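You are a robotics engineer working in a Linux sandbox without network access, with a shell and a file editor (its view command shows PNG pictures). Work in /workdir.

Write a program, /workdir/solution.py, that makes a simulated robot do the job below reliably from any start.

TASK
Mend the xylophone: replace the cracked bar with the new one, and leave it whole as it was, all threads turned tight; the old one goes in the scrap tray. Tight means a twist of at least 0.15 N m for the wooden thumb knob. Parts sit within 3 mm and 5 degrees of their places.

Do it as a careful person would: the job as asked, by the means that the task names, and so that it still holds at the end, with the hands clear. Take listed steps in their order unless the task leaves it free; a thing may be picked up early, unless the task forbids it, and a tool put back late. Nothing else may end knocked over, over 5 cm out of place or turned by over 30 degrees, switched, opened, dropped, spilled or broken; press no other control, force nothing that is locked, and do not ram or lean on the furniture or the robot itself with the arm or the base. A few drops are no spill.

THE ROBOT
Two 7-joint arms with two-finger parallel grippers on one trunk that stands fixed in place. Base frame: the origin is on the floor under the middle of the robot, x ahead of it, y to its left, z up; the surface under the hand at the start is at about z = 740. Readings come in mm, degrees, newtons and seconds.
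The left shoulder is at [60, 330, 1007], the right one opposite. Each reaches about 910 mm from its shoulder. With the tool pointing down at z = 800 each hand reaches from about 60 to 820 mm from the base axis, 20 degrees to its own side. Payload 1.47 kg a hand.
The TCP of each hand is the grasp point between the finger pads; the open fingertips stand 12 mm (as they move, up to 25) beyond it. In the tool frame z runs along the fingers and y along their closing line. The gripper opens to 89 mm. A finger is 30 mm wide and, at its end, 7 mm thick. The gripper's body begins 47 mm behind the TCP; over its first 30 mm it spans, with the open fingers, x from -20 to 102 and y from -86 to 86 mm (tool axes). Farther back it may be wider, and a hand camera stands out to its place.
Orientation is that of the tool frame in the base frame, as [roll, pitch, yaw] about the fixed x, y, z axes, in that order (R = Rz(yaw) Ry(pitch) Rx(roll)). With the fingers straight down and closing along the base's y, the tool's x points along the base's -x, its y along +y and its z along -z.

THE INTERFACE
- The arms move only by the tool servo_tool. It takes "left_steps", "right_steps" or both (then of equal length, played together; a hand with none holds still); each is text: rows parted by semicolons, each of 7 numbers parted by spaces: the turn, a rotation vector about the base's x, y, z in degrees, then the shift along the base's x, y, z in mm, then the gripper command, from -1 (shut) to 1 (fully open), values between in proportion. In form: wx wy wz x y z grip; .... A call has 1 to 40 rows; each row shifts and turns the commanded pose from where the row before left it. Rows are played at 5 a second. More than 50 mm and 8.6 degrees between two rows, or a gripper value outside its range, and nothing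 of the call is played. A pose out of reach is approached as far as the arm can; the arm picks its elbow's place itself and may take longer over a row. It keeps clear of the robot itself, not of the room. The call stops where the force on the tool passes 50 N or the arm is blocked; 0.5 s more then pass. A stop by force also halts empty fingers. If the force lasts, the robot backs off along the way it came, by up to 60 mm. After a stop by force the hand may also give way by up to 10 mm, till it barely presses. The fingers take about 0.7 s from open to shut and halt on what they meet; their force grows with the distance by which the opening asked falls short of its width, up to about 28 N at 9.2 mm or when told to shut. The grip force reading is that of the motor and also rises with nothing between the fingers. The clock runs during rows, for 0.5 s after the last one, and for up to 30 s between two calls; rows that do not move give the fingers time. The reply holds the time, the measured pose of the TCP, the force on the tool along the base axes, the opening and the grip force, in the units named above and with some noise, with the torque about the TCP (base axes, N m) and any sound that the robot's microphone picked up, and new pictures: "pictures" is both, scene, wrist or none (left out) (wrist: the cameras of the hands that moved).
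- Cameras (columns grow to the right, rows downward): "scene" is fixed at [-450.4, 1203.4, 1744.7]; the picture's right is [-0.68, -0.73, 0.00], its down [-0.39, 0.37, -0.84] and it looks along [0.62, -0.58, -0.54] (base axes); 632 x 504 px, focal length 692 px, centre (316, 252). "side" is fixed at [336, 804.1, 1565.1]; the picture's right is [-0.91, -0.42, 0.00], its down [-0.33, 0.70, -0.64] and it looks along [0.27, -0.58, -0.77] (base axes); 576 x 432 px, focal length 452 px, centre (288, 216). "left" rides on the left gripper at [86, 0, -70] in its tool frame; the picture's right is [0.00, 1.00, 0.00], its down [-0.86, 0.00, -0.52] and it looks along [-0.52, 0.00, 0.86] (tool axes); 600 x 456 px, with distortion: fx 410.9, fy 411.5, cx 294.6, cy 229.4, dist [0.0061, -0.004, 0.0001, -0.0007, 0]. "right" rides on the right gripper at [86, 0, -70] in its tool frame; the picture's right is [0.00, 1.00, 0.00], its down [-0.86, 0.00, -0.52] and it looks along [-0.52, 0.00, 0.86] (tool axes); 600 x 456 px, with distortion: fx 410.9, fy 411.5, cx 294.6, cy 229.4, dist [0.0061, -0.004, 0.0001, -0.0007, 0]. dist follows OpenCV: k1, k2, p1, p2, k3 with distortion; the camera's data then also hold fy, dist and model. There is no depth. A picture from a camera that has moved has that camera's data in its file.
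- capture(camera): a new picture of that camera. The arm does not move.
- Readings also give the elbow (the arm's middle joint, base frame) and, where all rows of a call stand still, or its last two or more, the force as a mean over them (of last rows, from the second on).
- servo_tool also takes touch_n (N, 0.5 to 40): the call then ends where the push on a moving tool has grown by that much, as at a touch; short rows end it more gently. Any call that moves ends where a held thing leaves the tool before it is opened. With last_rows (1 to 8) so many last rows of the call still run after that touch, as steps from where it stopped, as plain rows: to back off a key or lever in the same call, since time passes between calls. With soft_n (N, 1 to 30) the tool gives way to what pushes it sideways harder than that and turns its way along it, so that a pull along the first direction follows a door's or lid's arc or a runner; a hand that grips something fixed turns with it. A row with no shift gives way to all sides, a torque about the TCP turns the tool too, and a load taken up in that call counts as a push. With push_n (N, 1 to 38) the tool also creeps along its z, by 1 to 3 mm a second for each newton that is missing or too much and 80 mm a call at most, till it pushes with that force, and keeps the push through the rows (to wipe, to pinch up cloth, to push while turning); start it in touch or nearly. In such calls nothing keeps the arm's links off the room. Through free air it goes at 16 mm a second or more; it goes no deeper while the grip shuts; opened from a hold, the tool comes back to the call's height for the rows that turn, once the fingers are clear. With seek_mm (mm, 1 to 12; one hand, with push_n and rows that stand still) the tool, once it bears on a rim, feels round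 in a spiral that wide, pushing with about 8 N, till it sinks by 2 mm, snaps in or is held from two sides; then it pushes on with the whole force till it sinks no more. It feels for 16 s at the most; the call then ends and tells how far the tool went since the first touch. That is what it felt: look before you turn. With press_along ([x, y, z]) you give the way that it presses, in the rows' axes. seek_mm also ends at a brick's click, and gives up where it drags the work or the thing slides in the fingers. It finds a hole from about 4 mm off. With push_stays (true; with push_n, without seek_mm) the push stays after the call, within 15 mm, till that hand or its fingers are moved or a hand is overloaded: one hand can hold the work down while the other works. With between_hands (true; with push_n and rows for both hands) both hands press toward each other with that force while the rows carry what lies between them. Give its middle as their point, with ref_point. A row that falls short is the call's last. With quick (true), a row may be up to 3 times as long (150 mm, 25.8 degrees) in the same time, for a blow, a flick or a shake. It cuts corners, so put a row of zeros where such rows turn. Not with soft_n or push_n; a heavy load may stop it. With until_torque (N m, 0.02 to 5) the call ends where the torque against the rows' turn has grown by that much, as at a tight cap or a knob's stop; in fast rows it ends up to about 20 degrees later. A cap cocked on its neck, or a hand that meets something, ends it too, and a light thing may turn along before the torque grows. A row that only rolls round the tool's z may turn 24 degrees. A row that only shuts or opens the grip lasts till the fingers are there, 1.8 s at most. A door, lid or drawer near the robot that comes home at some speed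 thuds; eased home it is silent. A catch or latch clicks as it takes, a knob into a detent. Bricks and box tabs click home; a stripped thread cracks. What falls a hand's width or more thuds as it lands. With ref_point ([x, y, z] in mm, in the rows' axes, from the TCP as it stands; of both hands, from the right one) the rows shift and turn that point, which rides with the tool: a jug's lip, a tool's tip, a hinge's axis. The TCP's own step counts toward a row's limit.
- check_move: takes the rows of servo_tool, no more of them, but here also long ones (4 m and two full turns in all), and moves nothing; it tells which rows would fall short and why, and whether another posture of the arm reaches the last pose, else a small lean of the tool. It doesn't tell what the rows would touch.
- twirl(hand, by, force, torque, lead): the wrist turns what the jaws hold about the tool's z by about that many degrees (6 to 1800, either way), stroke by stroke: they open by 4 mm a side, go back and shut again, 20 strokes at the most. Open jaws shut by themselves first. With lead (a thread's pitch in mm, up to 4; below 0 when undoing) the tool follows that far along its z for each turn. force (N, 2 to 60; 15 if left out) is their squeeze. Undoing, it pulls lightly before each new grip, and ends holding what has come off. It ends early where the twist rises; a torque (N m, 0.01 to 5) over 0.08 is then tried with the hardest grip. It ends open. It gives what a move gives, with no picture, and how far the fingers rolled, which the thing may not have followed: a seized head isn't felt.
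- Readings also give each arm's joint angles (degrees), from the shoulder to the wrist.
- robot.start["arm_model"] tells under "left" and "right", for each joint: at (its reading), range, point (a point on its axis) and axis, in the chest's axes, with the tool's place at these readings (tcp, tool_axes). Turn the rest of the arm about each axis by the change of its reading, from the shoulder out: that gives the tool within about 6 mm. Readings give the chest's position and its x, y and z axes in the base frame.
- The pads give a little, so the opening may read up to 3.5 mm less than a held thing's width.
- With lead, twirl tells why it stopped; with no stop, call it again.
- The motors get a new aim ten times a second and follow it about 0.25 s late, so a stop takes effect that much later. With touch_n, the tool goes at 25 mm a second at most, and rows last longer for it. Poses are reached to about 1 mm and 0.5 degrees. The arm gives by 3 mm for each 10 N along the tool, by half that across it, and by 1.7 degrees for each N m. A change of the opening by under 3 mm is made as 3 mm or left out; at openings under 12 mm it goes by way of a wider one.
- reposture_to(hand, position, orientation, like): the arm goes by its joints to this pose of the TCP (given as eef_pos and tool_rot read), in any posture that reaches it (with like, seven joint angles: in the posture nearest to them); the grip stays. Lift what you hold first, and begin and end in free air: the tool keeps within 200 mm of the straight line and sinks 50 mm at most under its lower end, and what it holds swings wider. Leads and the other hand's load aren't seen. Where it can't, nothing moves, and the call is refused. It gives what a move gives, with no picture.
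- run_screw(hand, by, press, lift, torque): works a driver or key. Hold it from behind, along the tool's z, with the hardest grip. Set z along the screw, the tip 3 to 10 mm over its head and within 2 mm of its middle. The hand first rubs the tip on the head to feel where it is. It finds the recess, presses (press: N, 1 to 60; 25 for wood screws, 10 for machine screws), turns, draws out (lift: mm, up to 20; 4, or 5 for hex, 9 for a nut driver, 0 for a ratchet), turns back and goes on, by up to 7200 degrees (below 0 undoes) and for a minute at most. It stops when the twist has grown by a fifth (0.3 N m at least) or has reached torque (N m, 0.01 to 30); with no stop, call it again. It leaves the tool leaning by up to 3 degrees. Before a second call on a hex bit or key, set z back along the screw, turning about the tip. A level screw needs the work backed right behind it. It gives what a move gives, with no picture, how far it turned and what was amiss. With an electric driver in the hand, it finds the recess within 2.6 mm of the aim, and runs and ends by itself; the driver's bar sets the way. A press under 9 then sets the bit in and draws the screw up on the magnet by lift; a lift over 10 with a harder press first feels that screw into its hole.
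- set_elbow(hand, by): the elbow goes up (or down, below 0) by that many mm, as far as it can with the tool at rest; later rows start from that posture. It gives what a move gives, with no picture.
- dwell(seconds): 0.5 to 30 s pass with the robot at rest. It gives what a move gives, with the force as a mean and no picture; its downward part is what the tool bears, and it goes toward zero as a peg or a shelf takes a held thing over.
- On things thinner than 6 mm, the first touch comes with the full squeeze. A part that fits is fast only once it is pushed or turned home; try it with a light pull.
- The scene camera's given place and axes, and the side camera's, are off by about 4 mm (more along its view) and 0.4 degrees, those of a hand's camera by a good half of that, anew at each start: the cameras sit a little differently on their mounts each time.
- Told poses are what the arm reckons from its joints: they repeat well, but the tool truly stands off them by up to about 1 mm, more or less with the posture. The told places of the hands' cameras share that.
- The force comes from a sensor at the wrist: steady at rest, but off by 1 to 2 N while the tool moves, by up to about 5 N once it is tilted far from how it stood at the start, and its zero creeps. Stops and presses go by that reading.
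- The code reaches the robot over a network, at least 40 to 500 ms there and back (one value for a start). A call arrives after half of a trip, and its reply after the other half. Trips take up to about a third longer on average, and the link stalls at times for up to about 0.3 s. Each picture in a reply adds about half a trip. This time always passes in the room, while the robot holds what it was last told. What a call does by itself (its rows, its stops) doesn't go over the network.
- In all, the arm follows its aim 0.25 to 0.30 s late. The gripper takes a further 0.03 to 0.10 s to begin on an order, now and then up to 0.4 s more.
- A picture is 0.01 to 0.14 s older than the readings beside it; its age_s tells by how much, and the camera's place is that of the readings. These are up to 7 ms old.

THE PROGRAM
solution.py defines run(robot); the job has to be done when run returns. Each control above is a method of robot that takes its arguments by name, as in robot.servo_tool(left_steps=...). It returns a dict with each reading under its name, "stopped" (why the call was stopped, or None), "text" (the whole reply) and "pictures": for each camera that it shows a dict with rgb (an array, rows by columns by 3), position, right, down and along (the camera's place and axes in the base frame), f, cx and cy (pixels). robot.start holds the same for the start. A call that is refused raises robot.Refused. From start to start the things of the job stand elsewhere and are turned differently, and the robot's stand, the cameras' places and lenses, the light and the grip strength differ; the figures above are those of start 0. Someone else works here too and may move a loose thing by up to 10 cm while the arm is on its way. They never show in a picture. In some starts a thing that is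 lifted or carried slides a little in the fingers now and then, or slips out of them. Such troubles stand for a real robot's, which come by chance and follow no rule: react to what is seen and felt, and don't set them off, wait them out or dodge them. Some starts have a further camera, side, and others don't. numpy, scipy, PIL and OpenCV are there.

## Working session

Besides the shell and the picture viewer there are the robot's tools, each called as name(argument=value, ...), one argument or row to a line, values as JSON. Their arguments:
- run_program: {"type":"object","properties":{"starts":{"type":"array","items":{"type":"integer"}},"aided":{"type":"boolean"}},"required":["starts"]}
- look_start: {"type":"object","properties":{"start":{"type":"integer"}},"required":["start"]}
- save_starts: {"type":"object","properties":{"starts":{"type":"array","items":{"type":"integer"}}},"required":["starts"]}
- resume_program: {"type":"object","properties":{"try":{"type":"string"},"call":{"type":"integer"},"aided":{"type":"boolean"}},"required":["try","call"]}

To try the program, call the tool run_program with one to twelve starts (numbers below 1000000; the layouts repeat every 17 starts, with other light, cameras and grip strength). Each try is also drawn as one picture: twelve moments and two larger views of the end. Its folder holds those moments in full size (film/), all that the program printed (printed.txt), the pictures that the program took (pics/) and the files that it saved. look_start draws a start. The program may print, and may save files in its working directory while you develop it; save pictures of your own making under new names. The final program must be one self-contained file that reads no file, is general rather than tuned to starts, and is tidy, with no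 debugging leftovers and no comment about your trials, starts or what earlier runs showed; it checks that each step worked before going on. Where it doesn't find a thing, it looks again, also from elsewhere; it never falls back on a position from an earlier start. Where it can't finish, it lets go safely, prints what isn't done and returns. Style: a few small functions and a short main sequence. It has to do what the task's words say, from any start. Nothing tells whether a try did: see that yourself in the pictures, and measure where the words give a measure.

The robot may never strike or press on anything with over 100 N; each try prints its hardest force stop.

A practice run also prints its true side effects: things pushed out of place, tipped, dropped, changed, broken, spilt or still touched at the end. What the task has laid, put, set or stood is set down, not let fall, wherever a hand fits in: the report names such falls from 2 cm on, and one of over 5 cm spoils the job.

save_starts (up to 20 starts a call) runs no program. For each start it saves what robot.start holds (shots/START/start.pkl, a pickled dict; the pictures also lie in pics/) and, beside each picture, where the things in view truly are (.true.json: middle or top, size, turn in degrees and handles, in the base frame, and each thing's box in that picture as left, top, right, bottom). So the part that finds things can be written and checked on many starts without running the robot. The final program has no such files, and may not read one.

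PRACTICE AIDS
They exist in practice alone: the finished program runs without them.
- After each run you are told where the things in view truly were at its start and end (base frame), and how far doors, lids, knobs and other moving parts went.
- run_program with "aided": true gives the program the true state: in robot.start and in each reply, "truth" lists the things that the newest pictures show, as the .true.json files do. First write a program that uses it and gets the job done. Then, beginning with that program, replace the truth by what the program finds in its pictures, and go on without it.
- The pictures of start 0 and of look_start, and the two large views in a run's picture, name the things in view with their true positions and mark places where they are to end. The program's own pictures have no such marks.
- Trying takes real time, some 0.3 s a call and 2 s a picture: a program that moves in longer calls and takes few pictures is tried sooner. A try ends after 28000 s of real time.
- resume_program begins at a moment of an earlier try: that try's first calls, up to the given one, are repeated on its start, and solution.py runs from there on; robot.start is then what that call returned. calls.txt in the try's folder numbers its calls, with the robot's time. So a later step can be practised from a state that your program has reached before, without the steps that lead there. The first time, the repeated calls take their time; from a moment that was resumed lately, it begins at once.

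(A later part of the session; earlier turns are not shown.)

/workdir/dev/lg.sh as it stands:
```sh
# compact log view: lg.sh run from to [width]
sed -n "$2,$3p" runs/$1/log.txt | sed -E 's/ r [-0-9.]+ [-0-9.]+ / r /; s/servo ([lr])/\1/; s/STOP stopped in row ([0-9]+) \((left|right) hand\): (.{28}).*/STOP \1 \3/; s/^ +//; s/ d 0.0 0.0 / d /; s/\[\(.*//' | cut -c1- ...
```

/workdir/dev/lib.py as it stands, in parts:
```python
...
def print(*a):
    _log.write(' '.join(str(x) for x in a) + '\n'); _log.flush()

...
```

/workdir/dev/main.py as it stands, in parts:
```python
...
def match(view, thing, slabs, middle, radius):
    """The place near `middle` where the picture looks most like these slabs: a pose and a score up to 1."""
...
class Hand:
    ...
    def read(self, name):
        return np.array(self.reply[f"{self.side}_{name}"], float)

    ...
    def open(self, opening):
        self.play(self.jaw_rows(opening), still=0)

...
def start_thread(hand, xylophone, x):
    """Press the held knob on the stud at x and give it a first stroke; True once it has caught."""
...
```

```bash
cd /workdir; sed -n 305,525p dev/main.py
```

```text
        if score < self.least_score / 2:
            return None
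        pose, _, support = fit([view], self.slabs, rough, self.freedom)
        if support < 27:
            pose, _, support = self.aslant(view, rough)
        if support > 18 and abs(pose[3]) < 60:
            return pose
        return rough + [0, 0, 0, 90, 0, 0] if score > self.least_score else None


# ---------------------------------------------------------------- moving

class Hand:
    """One arm with its gripper and its camera."""

    def __init__(self, robot, side):
        self.robot, self.side, self.reply = robot, side, robot.start
        self.jaws, self.mount = 1.0, np.zeros(6)
        model = robot.start["arm_model"][side]
        self.shoulder = np.add(robot.start["chest position"], model["point"][0])
        self.wrist_sense = -np.sign(np.dot(model["axis"][6], model["tool_axes"][2]))

    def read(self, name):
        return np.array(self.reply[f"{self.side}_{name}"], float)

    @property
    def pose(self):
        angles = (turn(*self.read("tool_rot")) * turn(roll=180)).as_euler("xyz", degrees=True)
        return np.concatenate([self.read("eef_pos"), angles])

    @property
    def wound(self):
        """How far the wrist is turned from the middle of its range, counted like yaw."""
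        return self.wrist_sense * self.read("joint angles")[6]

    def wound_to(self, pose, angle):
        """The pose, with the yaw at which the wrist is wound so far."""
        return np.array([*pose[:5], self.pose[5] - self.wound + angle])

    def swing_to(self, yaw):
        """The turn to that yaw that keeps the wrist in its range."""
        return (yaw - self.pose[5] + self.wound + 180) % 360 - 180 - self.wound

    def shortfall(self, pose):
        return np.linalg.norm(place(pose, [0, 0, WRIST]) - self.shoulder) - REACH

    def within_reach(self, pose):
        inward = np.array([*(self.shoulder - pose[:3])[:2], 0, 0, 0, 0]) / apart(self.shoulder, pose)
        nearer = (pose + step * inward for step in range(0, 900, 3))
        return next((each for each in nearer if self.shortfall(each) < 0), pose)

    def carrying(self, held, goal):
        """The hand's pose that brings a thing, held at one pose, to another."""
        rotation = turn(*goal[3:]) * turn(*held[3:]).inv() * turn(*self.pose[3:])
        return np.array([*place(goal, local(held, self.pose[:3])), *rotation.as_euler("xyz", degrees=True)])

    @property
    def laden(self):
        return self.jaws == -1 and self.read("opening") > 5

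    def holds(self, width):
        return self.laden and abs(self.read("opening") - width) < 3.5

    def look(self, picture=None):
        """The hand camera's view, without the fingers."""
        view = View(picture or self.robot.capture(camera=self.side)["pictures"][self.side], self.mount)
        half = self.read("opening") / 2
        tip = FINGER + 3 - 12 * (half / 44.5) ** 2
        section = [(half - 2, -tip), (half + 10, -tip), (half + 24, 30), (half - 2, 30)]
        for side in (1, -1):
            view.hide(place(self.pose, [(x, side * y, z) for x in (-17, 17) for y, z in section]))
        return view

    def row(self, turning=(0, 0, 0), shift=(0, 0, 0)):
        return [*turning, *shift, self.jaws]

    def jaw_rows(self, opening):
        self.jaws = opening / 44.5 - 1
        return [self.row()]

    def rise_rows(self, height, pace=25.0):
        count = int(abs(height) / pace) + 1
        return [self.row(shift=(0, 0, height / count))] * count

    def spin_rows(self, angle, pace=23.5, lead=0.0):
        count = int(abs(angle) / pace) + 1
        return [self.row((0, 0, angle / count), (0, 0, lead * angle / 360 / count))] * count

    def play(self, rows, still=1, **limits):
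        """Run the rows and then some at rest; False if a touch, a twist or a force ended them early."""
        rows = rows + [self.row()] * still
        for first in range(0, len(rows), 40):
            steps = "; ".join(" ".join(f"{value:.3f}" for value in row) for row in rows[first:first + 40])
            self.reply = self.robot.servo_tool(**{f"{self.side}_steps": steps}, **limits)
            if self.reply["stopped"]:
                return False
        return True

    def open(self, opening):
        self.play(self.jaw_rows(opening), still=0)

    def shut(self):
        self.open(0)

    def go(self, goal, pace=40.0):
        """Move in a straight line."""
        start = self.pose
        way = np.array([*(goal - start)[:5], self.swing_to(goal[5])])
        count = int(max(np.linalg.norm(way[:3]) / pace, np.linalg.norm(way[3:]) / 7.5)) + 1
        turns = [turn(*(start + way * step / count)[3:]) for step in range(count + 1)]
        self.play([self.row((after * before.inv()).as_rotvec(degrees=True), way[:3] / count)
                   for before, after in zip(turns, turns[1:])])

    def settle(self, goal):
        """Go there, and mend what the arm stands off by; False if it does not get there."""
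        for _ in range(3):
            self.go(goal)
            if apart(self.pose, goal) < 0.7:
                break
        return apart(self.pose, goal) < 1.5

    def feel(self, goal):
        """Creep straight to the goal, or till something resists; returns the way that is left."""
        way = goal[:3] - self.pose[:3]
        count = int(np.linalg.norm(way) / 2.5) + 1
        self.play([self.row(shift=way / count)] * count, still=0, touch_n=3)
        return np.linalg.norm(goal[:3] - self.pose[:3])

    def feel_level(self, z):
        """Creep down or up to that height."""
        return self.feel(level(self.pose, z))

    def clear(self, z=TABLE + 120):
        if self.pose[2] < z - 3:
            self.play(self.rise_rows(z - self.pose[2]))

    def let_go(self, opening=40.0):
        self.open(opening)
        self.clear()

    def hover(self, target, height, lean=0.0):
        """Point the fingers at the target from that far off, and look."""
        goal = self.within_reach(beside(level(target, target[2], target[5], lean), z=height))
        self.clear(min(goal[2], TABLE + 120))
        self.go(goal)
        return self.look()

    def rest(self):
        self.clear()
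        self.go(level(self.shoulder + [400, np.sign(self.shoulder[1]) * 100, 0], TABLE + 260, self.pose[5]))

    def unwind(self):
        """Stand aside, and take the plain elbow-up posture that leaves room at every joint."""
        self.rest()
        with suppress(self.robot.Refused):
            self.reply = self.robot.reposture_to(hand=self.side, position=self.pose[:3].tolist(),
                                                 orientation=[180, 0, 0], like=PLAIN_POSTURE)


# ---------------------------------------------------------------- finding

def places_to_look(hand, thing):
    """Where the thing was; then where the fixed cameras see it; then where the hand sees it from high up."""
    yield thing.pose
    for camera in sorted(set(hand.robot.start["pictures"]) - {"left", "right"}):
        yield thing.spot([View(hand.robot.capture(camera=camera)["pictures"][camera])])
    if hand.jaws > -1:
        hand.open(89)
    for y in np.sign(hand.shoulder[1]) * np.arange(-250, 700, 220):
        hand.clear(TABLE + 320)
        yield thing.spot([hand.hover(level([600, y], TABLE), 340, lean=20)])


def find(hand, thing, height=100.0, lean=0.0):
    """Measure the thing's pose from right above it."""
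    if hand.jaws > -1 and abs(hand.read("joint angles")[0]) > 110:
        hand.unwind()
    for near in places_to_look(hand, thing):
        for _ in range(3):
            if near is None:
                break
            last, near = near, thing.measure(hand.hover(near, height, lean), near)
            if near is not None and apart(near, last) < 20:
                thing.pose = near
                return near
    raise Unfinished(f"the {thing.name} was not found")


def calibrate(hand, xylophone):
    """Learn how the hand's camera sits on its mount, from three sides of the xylophone."""
    hand.unwind()
    for _ in range(3):
        middle = find(hand, xylophone, 120)
        views = [hand.hover(middle + [0, 0, 0, 0, 0, yaw], 110) for yaw in (70, -70, 0)]
        pose, mount, support = fit(views, SOUND_BARS, middle, [8, 8, 0.5, 0.1, 0.1, 4], [3, 3, 4, 0.4, 0.4, 0.4])
        if support > 15:
            xylophone.pose, hand.mount = pose, mount
            return
    raise Unfinished(f"the {hand.side} camera's pictures do not agree")


def free_spot(hand, wish):
    """The point of the bare table nearest to `wish` that has room for a knob and the fingers."""
    hand.open(89)
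    points, seen = hand.hover(level(wish, TABLE), 200, lean=20).from_above(level(wish, TABLE), 200, 2.0)
    table = np.nanmedian(seen[70:130, 70:130, :2], axis=(0, 1))
    bare = cv2.medianBlur((np.linalg.norm(seen[..., :2] - table, axis=-1) < 0.1).astype(np.uint8), 5)
    room = 2.0 * cv2.distanceTransform(bare, cv2.DIST_L2, 5)
    cost = np.linalg.norm(points[..., :2] - wish[:2], axis=-1) + 10 * np.maximum(45 - room, 0)
    return points.reshape(-1, 3)[cost.argmin()]


# ---------------------------------------------------------------- bars

def bar_grip(bar, lean=0.0, deeper=0.0):
    """The hand's pose on a bar's middle, with the fingers' lowest corner just over its underside."""
    tips = place(bar, [0, 0, 1.5 - BAR_HEIGHT / 2 + 15 * np.sin(np.radians(lean)) - deeper])
    angles = (turn(*bar[3:]) * turn(pitch=-lean)).as_euler("xyz", degrees=True)
    return beside(np.array([*tips, *angles]), z=FINGER)
```

```bash
cd /workdir; sh dev/lg.sh 029_start111 218 285 230; cat dev/sum2.py; ls runs | tail -30
```

```text
#122 292.6 r 1 d 0.0 0.0 | p 595.3 58.9 864.8 r -0.1 J 32 31 8 68 F -0.2 -0.2 0.2 T 0.0 op 40.3 
#123 294.2 r 5 d 45.8 -0.2 -38.4 0.1 | p 641.0 58.5 826.1 r -0.1 J 24 58 18 40 F 0.0 -0.2 0.1 T 0.02 op 40.3 
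#124 297.3 r 12 d 0.1 0.2 -29.7 0.0 | p 641.7 58.5 796.7 r -0.2 J 24 60 17 40 F -0.1 -0.4 0.2 T 0.01 op 40.3 
#125 298.3 r 1 d 0.0 0.0 | p 641.7 58.5 796.8 r -0.2 J 24 60 17 40 F 0.3 -0.3 0.3 T 0.0 op 33.9 
< grip_bar  = True
> lift_bar (right) 
#126 302.0 r 15 d 37.2 0.0 | p 641.6 58.7 834.6 r -0.2 J 25 58 18 40 F -0.2 -0.1 -0.3 T 0.0 op 33.9 
< lift_bar  = True
> lay_bar (right, [ 637.5 -188.9 750. 0. -0. -2.9], 0) 
#127 304.8 r 11 d -4.1 -247.6 0.0 -2.7 | p 637.9 -188.8 834.1 r -2.5 J -1 33 18 24 F -0.3 -0.3 -0.1 T 0.01 op 33.9 
#128 311.0 r 29 d -71.6 0.0 | p 638.1 -189.2 770.9 r -2.5 J 0 39 16 25 F -0.3 -0.2 0.2 T 0.01 op 33.9 STOP 28 the force on the tool change
< lay_bar  = None
> leave_bar (right, cracked bar) 
#129 312.0 r 1 d 0.0 0.0 | p 637.5 -189.6 771.0 r -2.5 J 0 39 16 25 F -0.3 -0.3 0.4 T 0.01 op 40.3 
#130 313.7 r 5 d 89.0 0.0 | p 637.4 -189.2 859.4 r -2.5 J -1 31 18 23 F -0.2 -0.2 0.0 T 0.0 op 40.3 
< leave_bar  = None
#131 314.9 r 1 d 0.0 0.0 | p 637.5 -189.1 859.4 r -2.5 J -1 31 18 23 F -0.2 -0.3 0.2 T 0.01 op 88.8 
> find (right, scrap tray, 220) {'lean': 20}
#132 316.6 r 5 d -75.2 4.0 101.9 -0.4 | p 562.0 -185.7 962.0 r -3.4 J -1 -1 19 29 F -0.3 0.1 0.0 T -0.01 op 88.8 
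#133 capture right 
< match (pic133, scrap tray) = ([ 629.1 -188.9 752. 0. 0. -6. ], 0.54)
< fit ((pic133), (grey)) = ([ 637.4 -189.1 754.8 0. 0. -2.9], [ 1.5 -1.3 1. 0.5 -0.1 -0. ], 72.00)
< find  = [ 637.4 -189.1 754.8 0. 0. -2.9]
> find (right, cracked bar) {'lean': 27.0}
#134 318.4 r 4 d 30.7 -1.5 -107.9 0.9 | p 592.9 -187.4 853.2 r -2.4 J 2 13 11 52 F -0.1 -0.4 0.3 T 0.02 op 88.8 
#135 capture right 
< match (pic135, cracked bar) = ([ 635.9 -198.1 765. 0. 0. 0. ], 0.46)
< fit ((pic135), (green)) = ([ 637.8 -189.3 749.5 -0. 1.4 -2.5], [ 1.5 -1.3 1. 0.5 -0.1 -0. ], 34.00)
< find  = [ 637.8 -189.3 749.5 -0. 1.4 -2.5]
#136 320.0 r 2 d 6.8 0.0 | p 593.0 -187.2 860.5 r -2.4 J 1 13 12 51 F -0.2 0.0 0.4 T -0.02 op 88.8 
#137 322.5 r 9 d -133.1 -242.7 139.5 -0.0 | p 459.8 -429.3 1000.0 r -2.2 J -18 -12 3 -12 F -0.3 -0.2 0.1 T 0.0 op 88.8 
< scrap_old_bar  = None
> fit_new_bar (_) 
> draw_near (_) 
> find (left, xylophone) 
#138 325.7 l 12 d 182.0 -371.4 -123.7 0.0 | p 641.0 57.6 876.1 r -0.2 J 35 39 -14 19 F -0.3 0.3 0.0 T -0.01 op 40.0 
#139 capture left 
< match (pic139, xylophone) = ([637.6 58.7 776. 0. 0. 0. ], 0.39)
< fit ((pic139), (red, orange, yellow, blue)) = ([640.8 58.5 775.9 -0. 0. -0.1], [-1.8 -0.7 3.8 -0. -0.1 -0. ], 64.57)
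< find  = [640.8 58.5 775.9 -0. 0. -0.1]
< draw_near  = None
> find (left, new bar) {'lean': 27.0}
#140 329.5 l 10 d -44.9 333.6 -30.0 28.1 | p 595.6 392.0 846.3 r 27.7 J 33 15 -38 34 F -0.6 -0.6 0.4 T 0.02 op 40.0 
#141 capture left 
< match (pic141, new bar) = ([636.2 412.5 765. 0. 0. 30. ], 0.45)
< fit ((pic141), (green)) = ([635.8 412.7 757. 0. -0.7 27.9], [-1.8 -0.7 3.8 -0. -0.1 -0. ], 36.00)
< find  = [635.8 412.7 757. 0. -0.7 27.9]
> grip_bar (left, [635.8 412.7 757. 0. -0.7 27.9]) {'deeper': 5}
#142 331.0 l 1 d 0.0 0.0 | p 595.8 391.8 846.4 r 27.7 J 33 15 -38 34 F -0.6 -0.6 0.5 T 0.01 op 40.0 
#143 332.6 l 5 d 39.4 20.6 -38.9 0.2 | p 636.1 412.6 806.9 r 28.2 J 7 33 -18 11 F -0.3 -0.2 0.0 T -0.01 op 40.0 
#144 333.7 l 2 d -0.9 -0.2 0.6 -0.3 | p 634.9 413.0 808.2 r 27.7 J 7 32 -18 11 F -0.3 -0.1 0.1 T -0.01 op 40.0 
#145 337.3 l 15 d 0.7 -0.4 -35.7 0.0 | p 635.3 412.5 772.0 r 27.7 J 6 36 -17 10 F -0.1 0.0 0.4 T 0.01 op 40.0 
#146 338.4 l 1 d 0.0 0.0 | p 635.3 412.5 772.2 r 27.7 J 7 36 -17 10 F -0.3 -0.1 0.5 T 0.0 op 33.9 
< grip_bar  = True
> lift_bar (left) 
#147 344.0 l 25 d 61.8 0.0 | p 634.7 412.8 834.8 r 27.7 J 9 30 -20 11 F -0.5 0.0 -0.6 T -0.01 op 33.9 
< lift_bar  = True
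> seat_bar (left, xylophone, [ 0.3 -0. -15.2]) 
#148 347.9 l 16 d 5.8 -354.3 -7.7 -27.8 | p 640.9 58.4 827.2 r 0.2 J 30 41 -7 21 F -0.1 0.2 -0.3 T -0.01 op 33.9 
#149 capture left 
< fit ((pic149), (green)) = ([642.1 57.6 812.8 -0.2 0.7 0.3], [-1.8 -0.7 3.8 -0. -0.1 -0. ], 46.66)
< match (pic149, xylophone) = ([637.3 55. 776. 0. 0. 0. ], 0.27)
< fit ((pic149), (red, orange, yellow, blue)) = ([641. 58.1 775.9 0. 0. -0. ], [-1.8 -0.7 3.8 -0. -0.1 -0. ], 46.75)
#150 350.1 l 2 d -1.3 0.5 -0.9 -0.4 | p 639.5 59.1 826.5 r -0.3 J 30 41 -7 21 F -0.1 0.2 -0.3 T -0.01 op 33.9 
#151 capture left 
< fit ((pic151), (green)) = ([640.7 58.6 811.6 0.1 0.2 -0.2], [-1.8 -0.7 3.8 -0. -0.1 -0. ], 46.16)
< match (pic151, xylophone) = ([637.5 54.6 776. 0. 0. 0. ], 0.27)
< fit ((pic151), (red, orange, yellow, blue)) = ([641. 58.4 775.8 -0. 0. -0. ], [-1.8 -0.7 3.8 -0. -0.1 -0. ], 47.42)
# in-hand offsets, thread starts, tightening torques
import sys,re,glob,numpy as np
num=lambda s:np.array([float(x) for x in re.findall(r'-?\d+\.?\d*',s)])
for run in sorted(sum((glob.glob('runs/'+a) for a in sys.argv[1:]),[]),key=lambda r:int(r.split('start')[1])):
    T=open(run+'/log.txt').read(); out=[]
    for m in re.finditer(r'> seat_bar \(left, xylophone, (.*?)\) (.*?)< seat_bar  = (\w+)',T,re.S):
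        p=None; d=[]
        for l in m[2].split('\n'):
            q=re.search(r'\| p (\S+ \S+ \S+)',l)
            if q: p=num(q[1])
            q=re.search(r'< fit \(\(pic\d+\), \(green\)\) = \(\[(.*?)\]',l)
            if q: f=num(q[1]); d.append(np.r_[f[:3]-p-num(m[1]),f[4]].round(1).tolist())
        out.append(f'seat n={len(d)} {d[0]}')
    for m in re.finditer(r'> start_thread(.*?)< start_thread  = (\w+)',T,re.S): out.append(f"st{m[1].count('> find')}")
    for m in re.finditer(r'> unscrew(.*?)< unscrew  = (\w+)',T,re.S): out.append(f"u{len(re.findall(r' 288.0 ',m[1]))}")
    for m in re.finditer(r'> screw_down(.*?)< screw_down  = (\w+)',T,re.S):
        t=re.findall(r' T (\S+) ',m[1]); out.append(f"sd{m[1].count('> tighten')} T{t[-2]},{t[-1]}")
    print(run[5:],' '.join(out))
024_start123
024_start124
024_start126
024_start128
024_start129
025_start120
026_start119
026_start120
026_start122
026_start123
026_start124
026_start126
026_start128
026_start129
027_start119
027_start120
027_start122
027_start124
027_start126
027_start128
028_start1
028_start111
028_start130
028_start131
028_start132
028_start133
028_start134
028_start135
029_start1
029_start111
```

```bash
cd /workdir; cat dev/lg.sh; awk '/^#218 /{f=1} /^#283 /{f=0} f' runs/029_start111/log.txt | cut -c1-200
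```

```text
# compact log view: lg.sh run from to [width]
sed -n "$2,$3p" runs/$1/log.txt | sed -E 's/ r [-0-9.]+ [-0-9.]+ / r /; s/servo ([lr])/\1/; s/STOP stopped in row ([0-9]+) \((left|right) hand\): (.{28}).*/STOP \1 \3/; s/^ +//; s/ d 0.0 0.0 / d /; s/\[\(.*//' | cut -c1-${4:-150}
```

```bash
cd /workdir; cat > dev/st.py <<'E'
# thread starts: the creep down, the stroke and the pulls
import sys,re,glob
for run in sorted(sum((glob.glob('runs/'+a) for a in sys.argv[1:]),[])):
    try: T=open(run+'/log.txt').read()
    except OSError: continue
    for m in re.finditer(r'> start_thread(.*?)< start_thread  = (\w+)',T,re.S):
        out=[]
        for l in m[1].split('\n'):
            if l.startswith('< find'): out.append('|')
            q=re.match(r'#(\d+) \S+ l (\d+) d (.*?)\| p \S+ \S+ (\S+) .* F \S+ \S+ (\S+) T (\S+) op \S+ (STOP \d+)?',l)
            if q and float(q[4])<826: out.append(f"[{q[2]}r z{q[4]} F{q[5]} {q[7] or ''}]")
        print(run[5:],m[2],' '.join(out)[:260])
E
python3 dev/st.py '02[1-9]_*'
```

```text
021_start100 True 
021_start100 True 
021_start101 True 
021_start101 True 
021_start102 True 
021_start102 True 
021_start103 True 
021_start103 True 
021_start104 True 
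021_start104 True 
021_start105 True 
021_start105 True 
021_start106 True 
021_start106 True 
021_start107 True 
021_start107 True 
021_start108 True 
021_start108 True 
021_start109 True 
021_start109 True 
021_start110 True 
021_start110 True 
021_start111 True 
021_start111 True 
022_start122 True 
022_start122 True 
022_start127 True 
022_start127 True 
028_start1 True 
028_start1 True 
028_start111 True 
028_start111 True 
028_start130 True 
028_start130 True 
028_start131 True 
028_start131 True 
028_start132 True 
028_start132 True 
028_start133 True 
028_start133 True 
028_start134 True 
028_start134 True 
028_start135 True 
028_start135 True 
029_start1 True 
029_start1 True 
029_start111 True 
029_start111 False 
```

```bash
cd /workdir; grep -n "start_thread" runs/029_start111/log.txt; sed -n '/#222 /,/#283 /p' runs/029_start111/log.txt | sed -E 's/ r [-0-9.]+ [-0-9.]+ / r /; s/servo ([lr])/\1/; s/STOP stopped in row ([0-9]+) \((left|right) hand\): (.{28}).*/STOP \1 \3/; s/^ +//; s/ d 0.0 0.0 / d /; s/\[\(.*//' | cut -c1-170 | grep -v "match\|< fit"; grep "#226 " runs/029_start111/log.txt
```

```text
332: > start_thread (left, xylophone, 40.30) 
344: < start_thread  = True
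408: > start_thread (left, xylophone, -40.30) 
493: < start_thread  = False
#222 493.2 l 1 d 0.0 0.0 | p 512.2 27.4 767.2 r 0.1 J 40 30 -7 30 F -0.4 0.0 0.1 T -0.01 op 24.8 
< pick_knob  = True
> start_thread (left, xylophone, -40.30) 
> find (left, xylophone, 57.00) 
#223 494.7 l 4 d 65.8 0.0 | p 512.2 27.3 833.1 r 0.1 J 40 23 -7 31 F -0.2 -0.4 0.1 T -0.01 op 24.8 
#224 496.3 l 5 d 128.1 30.4 -0.1 -0.4 | p 640.1 58.4 832.5 r -0.1 J 30 41 -7 21 F -0.2 -0.2 0.2 T -0.01 op 24.8 
#225 capture left 
< find  = [640.4 57.7 775.8 -0. 0. -0.3]
#226 501.5 l 18 d -40.0 -0.5 0.4 122.6 | p 599.6 57.3 833.2 r 122.5 J 51 38 -31 134 F -0.2 -0.3 0.0 T 0.0 op 24.8 
#227 502.6 l 2 d 0.5 0.6 -0.3 0.0 | p 599.9 58.4 833.1 r 122.4 J 52 38 -32 135 F -0.4 -0.1 0.0 T -0.01 op 24.8 
#228 505.6 l 9 d -22.2 0.0 | p 600.1 58.1 811.9 r 122.4 J 51 40 -31 134 F 0.3 -0.2 0.4 T 0.0 op 24.8 STOP 9 the force on the tool change
> find (left, xylophone, 57.00) 
#229 506.6 l 2 d 20.9 0.0 | p 599.8 58.6 835.8 r 122.4 J 52 37 -32 135 F -0.4 0.2 0.0 T 0.0 op 24.8 
#230 510.9 l 18 d 40.6 -0.9 -3.0 -122.7 | p 640.7 56.8 829.5 r -0.2 J 30 41 -7 22 F -0.3 -0.2 -0.5 T -0.01 op 24.8 
#231 capture left 
< find  = [643.8 54. 775.9 0. 0. 1. ]
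#232 516.0 l 18 d -37.2 -3.6 3.4 121.8 | p 603.1 53.6 833.1 r 121.7 J 51 38 -30 135 F -0.4 -0.3 -0.2 T 0.0 op 24.8 
#233 518.8 l 9 d -22.2 0.0 | p 603.0 53.5 812.0 r 121.6 J 50 40 -29 134 F -0.5 -0.4 0.0 T -0.01 op 24.3 STOP 9 the force on the tool change
> find (left, xylophone, 57.00) 
#234 519.8 l 2 d 20.9 0.0 | p 603.2 53.5 832.8 r 121.6 J 50 38 -30 134 F -0.2 -0.2 -5.8 T -0.01 op 24.8 
#235 524.0 l 18 d 40.6 0.5 0.1 -120.6 | p 643.9 53.8 833.0 r 1.2 J 29 41 -6 23 F -0.3 0.4 -4.1 T 0.0 op 24.8 
#236 capture left 
#237 capture scene 
#238 527.0 l 3 d 43.9 1.3 0.0 10.8 | p 687.8 55.3 831.6 r 11.9 J 28 53 -8 32 F -0.4 0.4 -4.6 T 0.0 op 24.8 
#239 capture left 
< find  = [690.6 67.8 776. -0. -0. 5.9]
#240 532.0 l 16 d -35.3 8.4 1.4 111.7 | p 651.5 63.9 834.4 r 123.6 J 44 46 -29 135 F -0.1 -1.0 -5.1 T 0.0 op 24.8 
#241 533.0 l 2 d 1.0 -0.2 -1.4 0.0 | p 652.6 62.8 832.5 r 123.5 J 44 47 -29 135 F -0.6 -1.5 -4.5 T -0.01 op 24.8 
#242 534.1 l 2 d -0.1 0.9 0.5 0.1 | p 652.8 64.2 833.1 r 123.6 J 44 47 -29 135 F -0.8 -1.8 -4.8 T -0.01 op 24.8 
#243 536.4 l 9 d -22.1 0.0 | p 653.0 64.0 816.0 r 123.5 J 44 48 -29 134 F -0.2 -1.6 -3.6 T -0.01 op 24.8 STOP 9 the force on the tool change
#244 540.8 l 19 d 1.7 -288.0 | p 653.3 65.6 817.2 r -164.2 J 6 47 25 -128 F -0.1 1.1 -4.9 T -0.01 op 24.3 
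#245 542.3 l 4 d 2.5 0.0 | p 652.7 64.9 819.7 r -164.3 J 6 47 26 -128 F -0.1 1.1 -5.0 T 0.01 op 24.3 
#246 543.7 l 4 d 2.5 0.0 | p 652.7 64.5 822.1 r -164.2 J 6 46 26 -128 F -0.7 -0.2 -5.3 T 0.02 op 24.3 
#247 545.2 l 4 d 2.5 0.0 | p 652.6 64.8 824.1 r -164.2 J 6 46 26 -128 F -0.2 0.4 -5.1 T 0.02 op 24.3 
> find (left, xylophone, 57.00) 
#248 546.2 l 2 d 8.9 0.0 | p 652.6 64.1 833.6 r -164.3 J 6 46 26 -128 F -0.4 -0.6 -5.0 T -0.03 op 24.3 
#249 551.8 l 24 d 38.0 3.7 -0.6 170.2 | p 691.7 69.0 833.5 r 5.7 J 24 51 -4 26 F -0.2 0.0 -5.8 T -0.03 op 24.3 
#250 capture left 
#251 capture scene 
#252 554.7 l 4 d 25.1 19.9 -0.5 18.3 | p 716.8 88.5 833.8 r 24.1 J 23 57 -7 41 F -1.4 -1.5 -4.0 T 0.0 op 24.3 
#253 capture left 
< find  = [720. 91.6 776. 0. 0. 19. ]
#254 559.5 l 15 d -36.9 -10.0 -0.8 102.3 | p 680.5 78.9 831.5 r 126.7 J 38 51 -26 137 F -0.5 0.1 -5.2 T 0.01 op 24.3 
#255 560.9 l 9 d -20.5 0.0 | p 680.5 78.9 826.7 r 126.7 J 38 51 -26 137 F -0.5 0.0 -5.1 T -0.01 op 24.3 STOP 4 the force on the tool change
#256 565.4 l 19 d 1.7 -288.0 | p 680.7 79.6 828.1 r -161.2 J 6 51 26 -128 F 0.0 0.2 -5.6 T -0.01 op 24.3 
#257 566.8 l 4 d 2.5 0.0 | p 681.4 78.7 830.3 r -161.2 J 6 51 26 -128 F 0.1 0.2 -5.3 T -0.02 op 24.3 
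#258 568.3 l 4 d 2.5 0.0 | p 681.2 78.9 833.6 r -161.2 J 6 51 26 -128 F -0.4 0.1 -5.1 T 0.01 op 24.3 
#259 569.7 l 4 d 2.5 0.0 | p 681.1 78.9 835.9 r -161.2 J 6 51 26 -128 F 0.0 0.4 -5.7 T -0.03 op 24.3 
> find (left, xylophone, 57.00) 
#260 575.6 l 26 d 36.1 13.8 -2.9 180.2 | p 715.9 94.0 833.9 r 18.8 J 22 56 -5 36 F -1.1 -0.4 -3.9 T 0.01 op 24.3 
#261 capture left 
< find  = [721.9 97.4 776. 0. -0. 18.6]
#262 580.5 l 16 d -32.2 -7.5 -0.9 107.2 | p 684.5 86.8 831.9 r 126.3 J 35 50 -23 138 F 0.2 0.4 -5.7 T 0.01 op 24.3 
#263 581.6 l 2 d -0.8 -0.3 1.1 -0.3 | p 683.5 86.5 833.2 r 126.1 J 35 50 -23 137 F 0.0 0.3 -5.9 T -0.02 op 24.3 
#264 583.0 l 9 d -22.2 0.0 | p 682.9 86.1 827.7 r 126.2 J 35 50 -23 137 F -0.3 -0.5 -5.4 T -0.02 op 24.3 STOP 4 the force on the tool change
#265 587.5 l 19 d 1.7 -288.0 | p 683.4 86.5 828.6 r -161.9 J 3 51 28 -128 F -0.4 -0.1 -5.1 T 0.01 op 24.3 
#266 588.9 l 4 d 2.5 0.0 | p 683.5 86.6 830.5 r -162.0 J 3 51 28 -128 F -0.3 0.3 -5.6 T -0.03 op 24.3 
#267 590.4 l 4 d 2.5 0.0 | p 683.8 85.6 833.8 r -162.0 J 3 51 28 -128 F -0.1 0.0 -5.1 T -0.03 op 24.3 
#268 591.8 l 4 d 2.5 0.0 | p 683.2 86.4 836.2 r -162.0 J 3 51 29 -128 F 0.1 -0.4 -5.0 T -0.01 op 24.3 
> find (left, xylophone, 57.00) 
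#269 597.6 l 26 d 35.8 12.0 -3.2 180.6 | p 718.4 99.0 834.5 r 18.1 J 20 56 -2 36 F -1.0 -0.8 -3.9 T -0.04 op 24.3 
#270 capture left 
< find  = [725. 102.8 776. -0. -0. 20.2]
#271 602.5 l 16 d -31.3 -12.1 -1.5 107.5 | p 687.0 87.4 832.7 r 125.9 J 34 50 -21 138 F -0.3 0.0 -5.3 T -0.03 op 24.3 
#272 604.4 l 9 d -21.7 0.0 | p 686.4 86.1 822.1 r 125.8 J 34 51 -21 138 F -0.4 -2.3 -4.6 T -0.02 op 24.3 STOP 6 the force on the tool change
#273 608.9 l 19 d 1.7 -288.0 | p 687.5 87.3 823.4 r -161.9 J 3 53 30 -128 F 0.0 1.3 -5.3 T -0.03 op 24.3 
#274 610.3 l 4 d 2.5 0.0 | p 687.3 87.6 826.0 r -161.9 J 3 53 30 -128 F -0.4 1.1 -5.4 T -0.02 op 24.3 
#275 611.7 l 4 d 2.5 0.0 | p 687.1 86.4 828.5 r -161.9 J 3 53 30 -128 F -0.8 -1.0 -4.9 T 0.01 op 24.3 
#276 613.2 l 4 d 2.5 0.0 | p 686.9 87.1 830.7 r -161.9 J 3 52 30 -128 F 0.2 0.5 -5.6 T -0.02 op 24.3 
< start_thread  = False
> stand_knob (left, [511.4 27.8 748. -0. 0. -0. ]) 
#277 615.6 l 9 d -175.5 -59.3 0.0 0.0 | p 511.9 27.8 830.9 r -162.0 J 0 28 37 -113 F -0.4 -0.8 -4.7 T -0.01 op 24.3 
#278 617.1 l 4 d -0.5 -0.0 -49.9 0.0 | p 515.1 25.7 807.3 r -162.1 J 1 31 35 -111 F -13.4 10.8 42.6 T 0.02 op 24.0 
#279 618.1 l 17 d -42.3 0.0 | p 515.6 25.8 807.3 r -162.1 J 1 31 35 -111 F -2.2 -0.9 -2.0 T 0.0 op 24.0 STOP 2 the force on the tool passed
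#280 619.2 l 1 d 0.0 0.0 | p 516.3 25.9 806.8 r -162.1 J 1 31 35 -111 F -0.1 -0.2 0.3 T 0.0 op 40.0 
#281 620.6 l 4 d 53.2 0.0 | p 516.0 25.5 859.9 r -162.1 J 0 26 38 -114 F -0.4 -0.2 -0.4 T 0.0 op 40.0 
< stand_knob  = None
> draw_near (_) 
> find (left, xylophone) 
#282 626.5 l 26 d 200.5 80.2 16.1 182.3 | p 715.2 105.1 875.1 r 20.1 J 18 53 0 39 F -0.3 -0.2 -0.2 T 0.0 op 40.0 
#283 capture left 
  #226 501.5 servo l 18 d -40.0 -0.5 0.4 122.6 | p 599.6 57.3 833.2 r -179.6 0.1 122.5 J 51 38 -31 134 F -0.2 -0.3 0.0 T 0.0 op 24.8 
```

```bash
cd /workdir; cat > dev/st.py <<'E'
# thread starts: the creep down, the stroke and the pulls
import sys,re,glob
for run in sorted(sum((glob.glob('runs/'+a) for a in sys.argv[1:]),[])):
    try: T=open(run+'/log.txt').read()
    except OSError: continue
    for m in re.finditer(r'> start_thread(.*?)< start_thread  = (\w+)',T,re.S):
        out=[]
        for l in m[1].split('\n'):
            if l.strip().startswith('< find'): out.append('|')
            q=re.search(r'#(\d+) \S+ servo l (\d+) d (.*?)\| p \S+ \S+ (\S+) .* F \S+ \S+ (\S+) T (\S+) op \S+ (STOP stopped in row (\d+))?',l)
            if q and float(q[4])<826: out.append(f"[{q[2]}r z{q[4]} F{q[5]}{' S'+q[8] if q[8] else ''}]")
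        print(run[4:],m[2][0],' '.join(out)[:200])
E
python3 dev/st.py '02[1-9]_*' '01[89]_*' '020_*'; grep "#228 " runs/029_start111/log.txt
```

```text
/018_start1 F [9r z817.8 F1.2 S8] [19r z819.2 F0.6] [4r z821.1 F0.6] [4r z824.4 F0.2]
/018_start1 F [9r z817.9 F1.4 S9] [19r z817.9 F3.7] [4r z817.9 F0.7] [4r z819.9 F0.4] [4r z822.9 F0.1] [8r z817.8 F0.8 S8] [19r z817.4 F4.1] [4r z817.5 F1.0] [4r z820.8 F0.1] [4r z822.4 F0.5]
/018_start1 F [8r z817.3 F1.0 S8] [19r z817.0 F4.2] [4r z816.9 F1.0] [4r z818.9 F0.4] [4r z821.9 F0.6] [8r z816.9 F1.3 S8] [19r z815.0 F2.3] [4r z816.4 F0.4] [4r z819.3 F0.2] [4r z821.4 F0.0] [8r z815.6 F1.2 S8] [1
/018_start1 F [7r z817.0 F1.1 S6] [19r z817.1 F4.3] [4r z816.9 F0.9] [4r z819.2 F0.4] [4r z822.0 F0.5] [7r z816.9 F0.9 S7] [19r z817.0 F4.7] [4r z816.9 F0.7] [4r z818.9 F0.2] [4r z821.8 F0.5] [7r z816.9 F1.3 S7] [1
/018_start1 F [7r z814.9 F1.1 S7] [19r z814.7 F5.0] [4r z814.9 F1.0] [4r z817.1 F0.5] [4r z819.9 F0.5] [7r z814.6 F1.3 S7] [19r z814.8 F4.2] [4r z814.9 F1.0] [4r z816.6 F0.5] [4r z819.5 F0.6] [6r z811.6 F0.5] [7r z
/018_start13 T [2r z825.9 F0.2] [7r z814.8 F0.1 S7] [19r z813.8 F-2.3]
/018_start13 T [7r z813.7 F0.1 S7] [19r z812.8 F-3.5]
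/018_start15 F [9r z811.6 F0.0] [9r z811.0 F-0.2] [9r z812.5 F-0.5 S9] [19r z811.2 F-0.1] [4r z813.0 F-0.4] [4r z816.3 F-0.5] [4r z818.4 F-0.2] [8r z810.5 F-0.3] [9r z811.0 F-0.3] [9r z812.8 F-0.1 S9] [19r z813.1 F3
/018_start15 F [9r z809.9 F-0.2] [9r z810.7 F-0.1] [9r z814.2 F0.5 S9] [19r z811.5 F-0.3] [4r z813.8 F-0.3] [4r z816.7 F0.1] [4r z819.1 F-0.1] [8r z814.5 F0.8 S8] [19r z814.6 F3.3] [4r z814.6 F0.8] [4r z817.6 F0.0] 
/018_start15 F [9r z811.2 F0.1] [9r z810.7 F0.0] [9r z814.3 F0.5 S9] [19r z811.2 F-0.5] [4r z814.0 F-0.2] [4r z816.4 F-0.1] [4r z819.4 F0.1] [8r z814.6 F0.7 S8] [19r z814.3 F3.7] [4r z814.3 F0.4] [4r z817.3 F-0.1] [
/018_start15 F [9r z809.8 F0.0] [9r z810.5 F-0.2] [9r z813.3 F0.3 S9] [19r z811.1 F-0.1] [4r z813.5 F-0.2] [4r z816.3 F-0.2] [4r z818.2 F-0.2] [8r z814.5 F0.6 S8] [19r z812.3 F2.1] [4r z814.3 F0.1] [4r z817.3 F-0.2]
/018_start15 F [8r z811.0 F0.0] [9r z810.8 F0.2] [9r z813.3 F0.3 S9] [19r z811.7 F0.5] [4r z814.0 F0.1] [4r z815.8 F0.1] [4r z819.2 F0.2] [7r z814.2 F0.7 S7] [19r z814.3 F3.0] [4r z814.4 F0.2] [4r z817.5 F-0.1] [4r 
/018_start2 T [7r z814.5 F1.0 S7] [19r z813.6 F-3.6]
/018_start2 T [2r z825.9 F0.7] [6r z814.9 F0.9 S6] [19r z814.0 F-3.2]
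/018_start5 T [7r z815.5 F0.4 S7] [19r z815.0 F-4.4]
/018_start5 T [7r z814.7 F0.2 S7] [19r z814.2 F-4.0]
/018_start6 T [7r z815.7 F0.7 S7] [19r z815.0 F-3.7]
/018_start6 T [7r z813.6 F0.7 S7] [19r z812.6 F-4.4]
/018_start7 T [2r z825.6 F0.1] [7r z814.4 F0.1 S7] [19r z813.3 F-1.7]
/018_start7 T [2r z825.9 F0.1] [7r z816.0 F0.6 S7] [19r z815.2 F-3.1]
/018_start8 F 
/018_start8 F 
/018_start8 F 
/018_start8 F 
/018_start9 T [2r z825.7 F-0.1] [6r z815.3 F0.5 S6] [19r z814.3 F-2.6]
/018_start9 T [2r z825.3 F-0.2] [6r z814.2 F0.3 S6] [19r z813.5 F-4.0]
/020_start1 T | [9r z815.0 F1.0 S9] [19r z813.9 F-3.9]
/020_start1 T | [9r z815.3 F0.9 S9] [19r z814.2 F-4.2]
/020_start10 T | [9r z814.5 F-0.6 S9] [19r z815.6 F-4.9]
/020_start10 T | [9r z814.7 F0.1 S9] [19r z813.9 F-2.5]
/020_start11 T | [9r z815.0 F0.0 S9] [19r z814.3 F-4.6]
/020_start11 T | [9r z814.3 F0.1 S9] [19r z814.0 F-4.8]
/020_start12 T | [10r z813.8 F0.9 S10] [19r z813.1 F-3.5]
/020_start12 T | [9r z815.4 F1.1 S9] [19r z814.7 F-2.6]
/020_start15 T | [9r z816.0 F0.5 S9] [19r z815.4 F-3.9]
/020_start15 T | [9r z815.0 F0.6 S9] [19r z814.3 F-3.9]
/020_start16 T | [9r z814.5 F-3.0 S9] [19r z815.7 F-5.2]
/020_start16 T | [9r z814.5 F0.7 S9] [19r z813.6 F-4.4]
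/020_start22 T | [9r z814.0 F0.1 S9] [19r z813.2 F-4.4]
/020_start22 T | [9r z814.6 F0.4 S9] [19r z813.5 F-2.2]
/020_start25 T | [9r z815.3 F-3.3 S8] [19r z815.7 F-5.2]
/020_start25 T | [10r z814.3 F0.4 S10] [19r z814.0 F-4.0]
/020_start3 T | [9r z814.7 F-0.3 S9] [19r z814.3 F-4.2]
/020_start3 T | [9r z814.9 F0.1 S9] [19r z814.3 F-5.1]
/020_start4 T | [9r z814.0 F0.5 S9] [19r z813.2 F-3.8]
/020_start4 T | [9r z815.8 F1.0 S9] [19r z815.1 F-4.3]
/021_start100 T | [9r z814.4 F0.3 S9] [19r z814.1 F-3.1]
/021_start100 T | [9r z813.8 F1.1 S9] [19r z813.5 F-2.9]
/021_start101 T | [9r z814.1 F1.1 S9] [19r z813.6 F-1.8]
/021_start101 T | [9r z813.8 F1.0 S9] [19r z813.7 F-3.7]
/021_start102 T | [9r z814.8 F0.2 S9] [19r z814.0 F-3.6]
/021_start102 T | [9r z815.0 F0.3 S9] [19r z814.0 F-4.4]
/021_start103 T | [9r z815.0 F0.6 S9] [19r z814.1 F-4.2]
/021_start103 T | [9r z814.7 F0.1 S9] [19r z814.0 F-4.2]
/021_start104 T | [9r z815.6 F0.2 S9] [19r z814.8 F-4.2]
/021_start104 T | [10r z815.7 F0.3 S10] [19r z814.9 F-4.7]
/021_start105 T | [9r z814.4 F0.4 S9] [19r z813.2 F-4.2]
/021_start105 T | [9r z815.5 F0.6 S9] [19r z815.0 F-3.9]
/021_start106 T | [9r z818.4 F0.3 S8] [19r z816.7 F-5.0]
/021_start106 T | [9r z814.9 F0.8 S9] [19r z813.8 F-4.4]
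/021_start107 T | [10r z814.5 F-2.9 S9] [19r z815.7 F-4.8]
/021_start107 T | [10r z815.7 F0.5 S10] [19r z814.6 F-4.5]
/021_start108 T | [9r z815.2 F0.0 S9] [19r z814.1 F-4.1]
/021_start108 T | [9r z813.4 F0.4 S9] [19r z812.5 F-2.8]
/021_start109 T | [9r z813.7 F0.0 S9] [19r z812.9 F-4.5]
/021_start109 T | [9r z814.5 F-3.9 S9] [19r z816.8 F-5.3]
/021_start110 T | [9r z815.9 F0.6 S9] [19r z815.1 F-4.9]
/021_start110 T | [9r z814.6 F0.4 S9] [19r z814.1 F-4.8]
/021_start111 T | [9r z814.8 F0.4 S9] [19r z814.0 F-2.7]
/021_start111 T | [9r z815.4 F-1.4 S9] [19r z816.1 F-4.7]
/022_start122 T | [9r z815.6 F0.2 S9] [19r z814.7 F-1.9]
/022_start122 T | [9r z815.0 F-2.0 S9] [19r z816.1 F-4.9]
/022_start127 T | [9r z815.2 F0.5 S9] [19r z814.5 F-3.5]
/022_start127 T | [9r z816.7 F0.3 S8] [19r z817.0 F-4.2]
/028_start1 T | [9r z812.7 F0.8 S9] [19r z811.4 F-2.5]
/028_start1 T | [10r z815.3 F1.2 S10] [19r z814.7 F-3.9]
/028_start111 T | [9r z813.3 F0.3 S9] [19r z812.5 F-3.9]
/028_start111 T | [9r z814.9 F0.5 S9] [19r z814.1 F-4.3]
/028_start130 T | [9r z815.7 F0.9 S8] [19r z814.8 F-4.0]
/028_start130 T | [10r z815.1 F-2.0 S10] [19r z815.4 F-4.5]
/028_start131 T | [9r z814.6 F0.7 S9] [19r z813.5 F-1.8]
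/028_start131 T | [10r z815.4 F1.2 S10] [19r z814.9 F-3.9]
/028_start132 T | [9r z814.7 F0.7 S9] [19r z814.1 F-3.4]
/028_start132 T | [9r z815.9 F1.0 S9] [19r z815.1 F-3.6]
/028_start133 T | [10r z815.0 F0.3 S10] [19r z814.3 F-2.4]
/028_start133 T | [10r z816.3 F0.4 S9] [19r z816.1 F-4.5]
/028_start134 T | [10r z816.1 F-0.1 S9] [19r z815.4 F-2.1]
/028_start134 T | [9r z812.7 F0.1 S9] [19r z812.1 F-3.7]
/028_start135 T | [9r z814.2 F-2.7 S9] [19r z815.1 F-5.2]
/028_start135 T | [9r z814.7 F0.6 S9] [19r z814.4 F-3.8]
/029_start1 T | [10r z814.9 F0.9 S10] [19r z814.0 F-3.4]
/029_start1 T | [9r z814.5 F1.1 S9] [19r z813.7 F-4.0]
/029_start111 T | [10r z814.5 F0.3 S10] [19r z813.7 F-3.8]
/029_start111 F | [9r z811.9 F0.4 S9] | [9r z812.0 F0.0 S9] | [9r z816.0 F-3.6 S9] [19r z817.2 F-4.9] [4r z819.7 F-5.0] [4r z822.1 F-5.3] [4r z824.1 F-5.1] | | | [9r z822.1 F-4.6 S6] [19r z823.4 F-5.3]
  #228 505.6 servo l 9 d 0.0 0.0 -22.2 0.0 | p 600.1 58.1 811.9 r -180.0 0.2 122.4 J 51 40 -31 134 F 0.3 -0.2 0.4 T 0.0 op 24.8 STOP stopped in row 9 (left hand): the force on the tool changed by as much as was asked; the commanded pose now li
```

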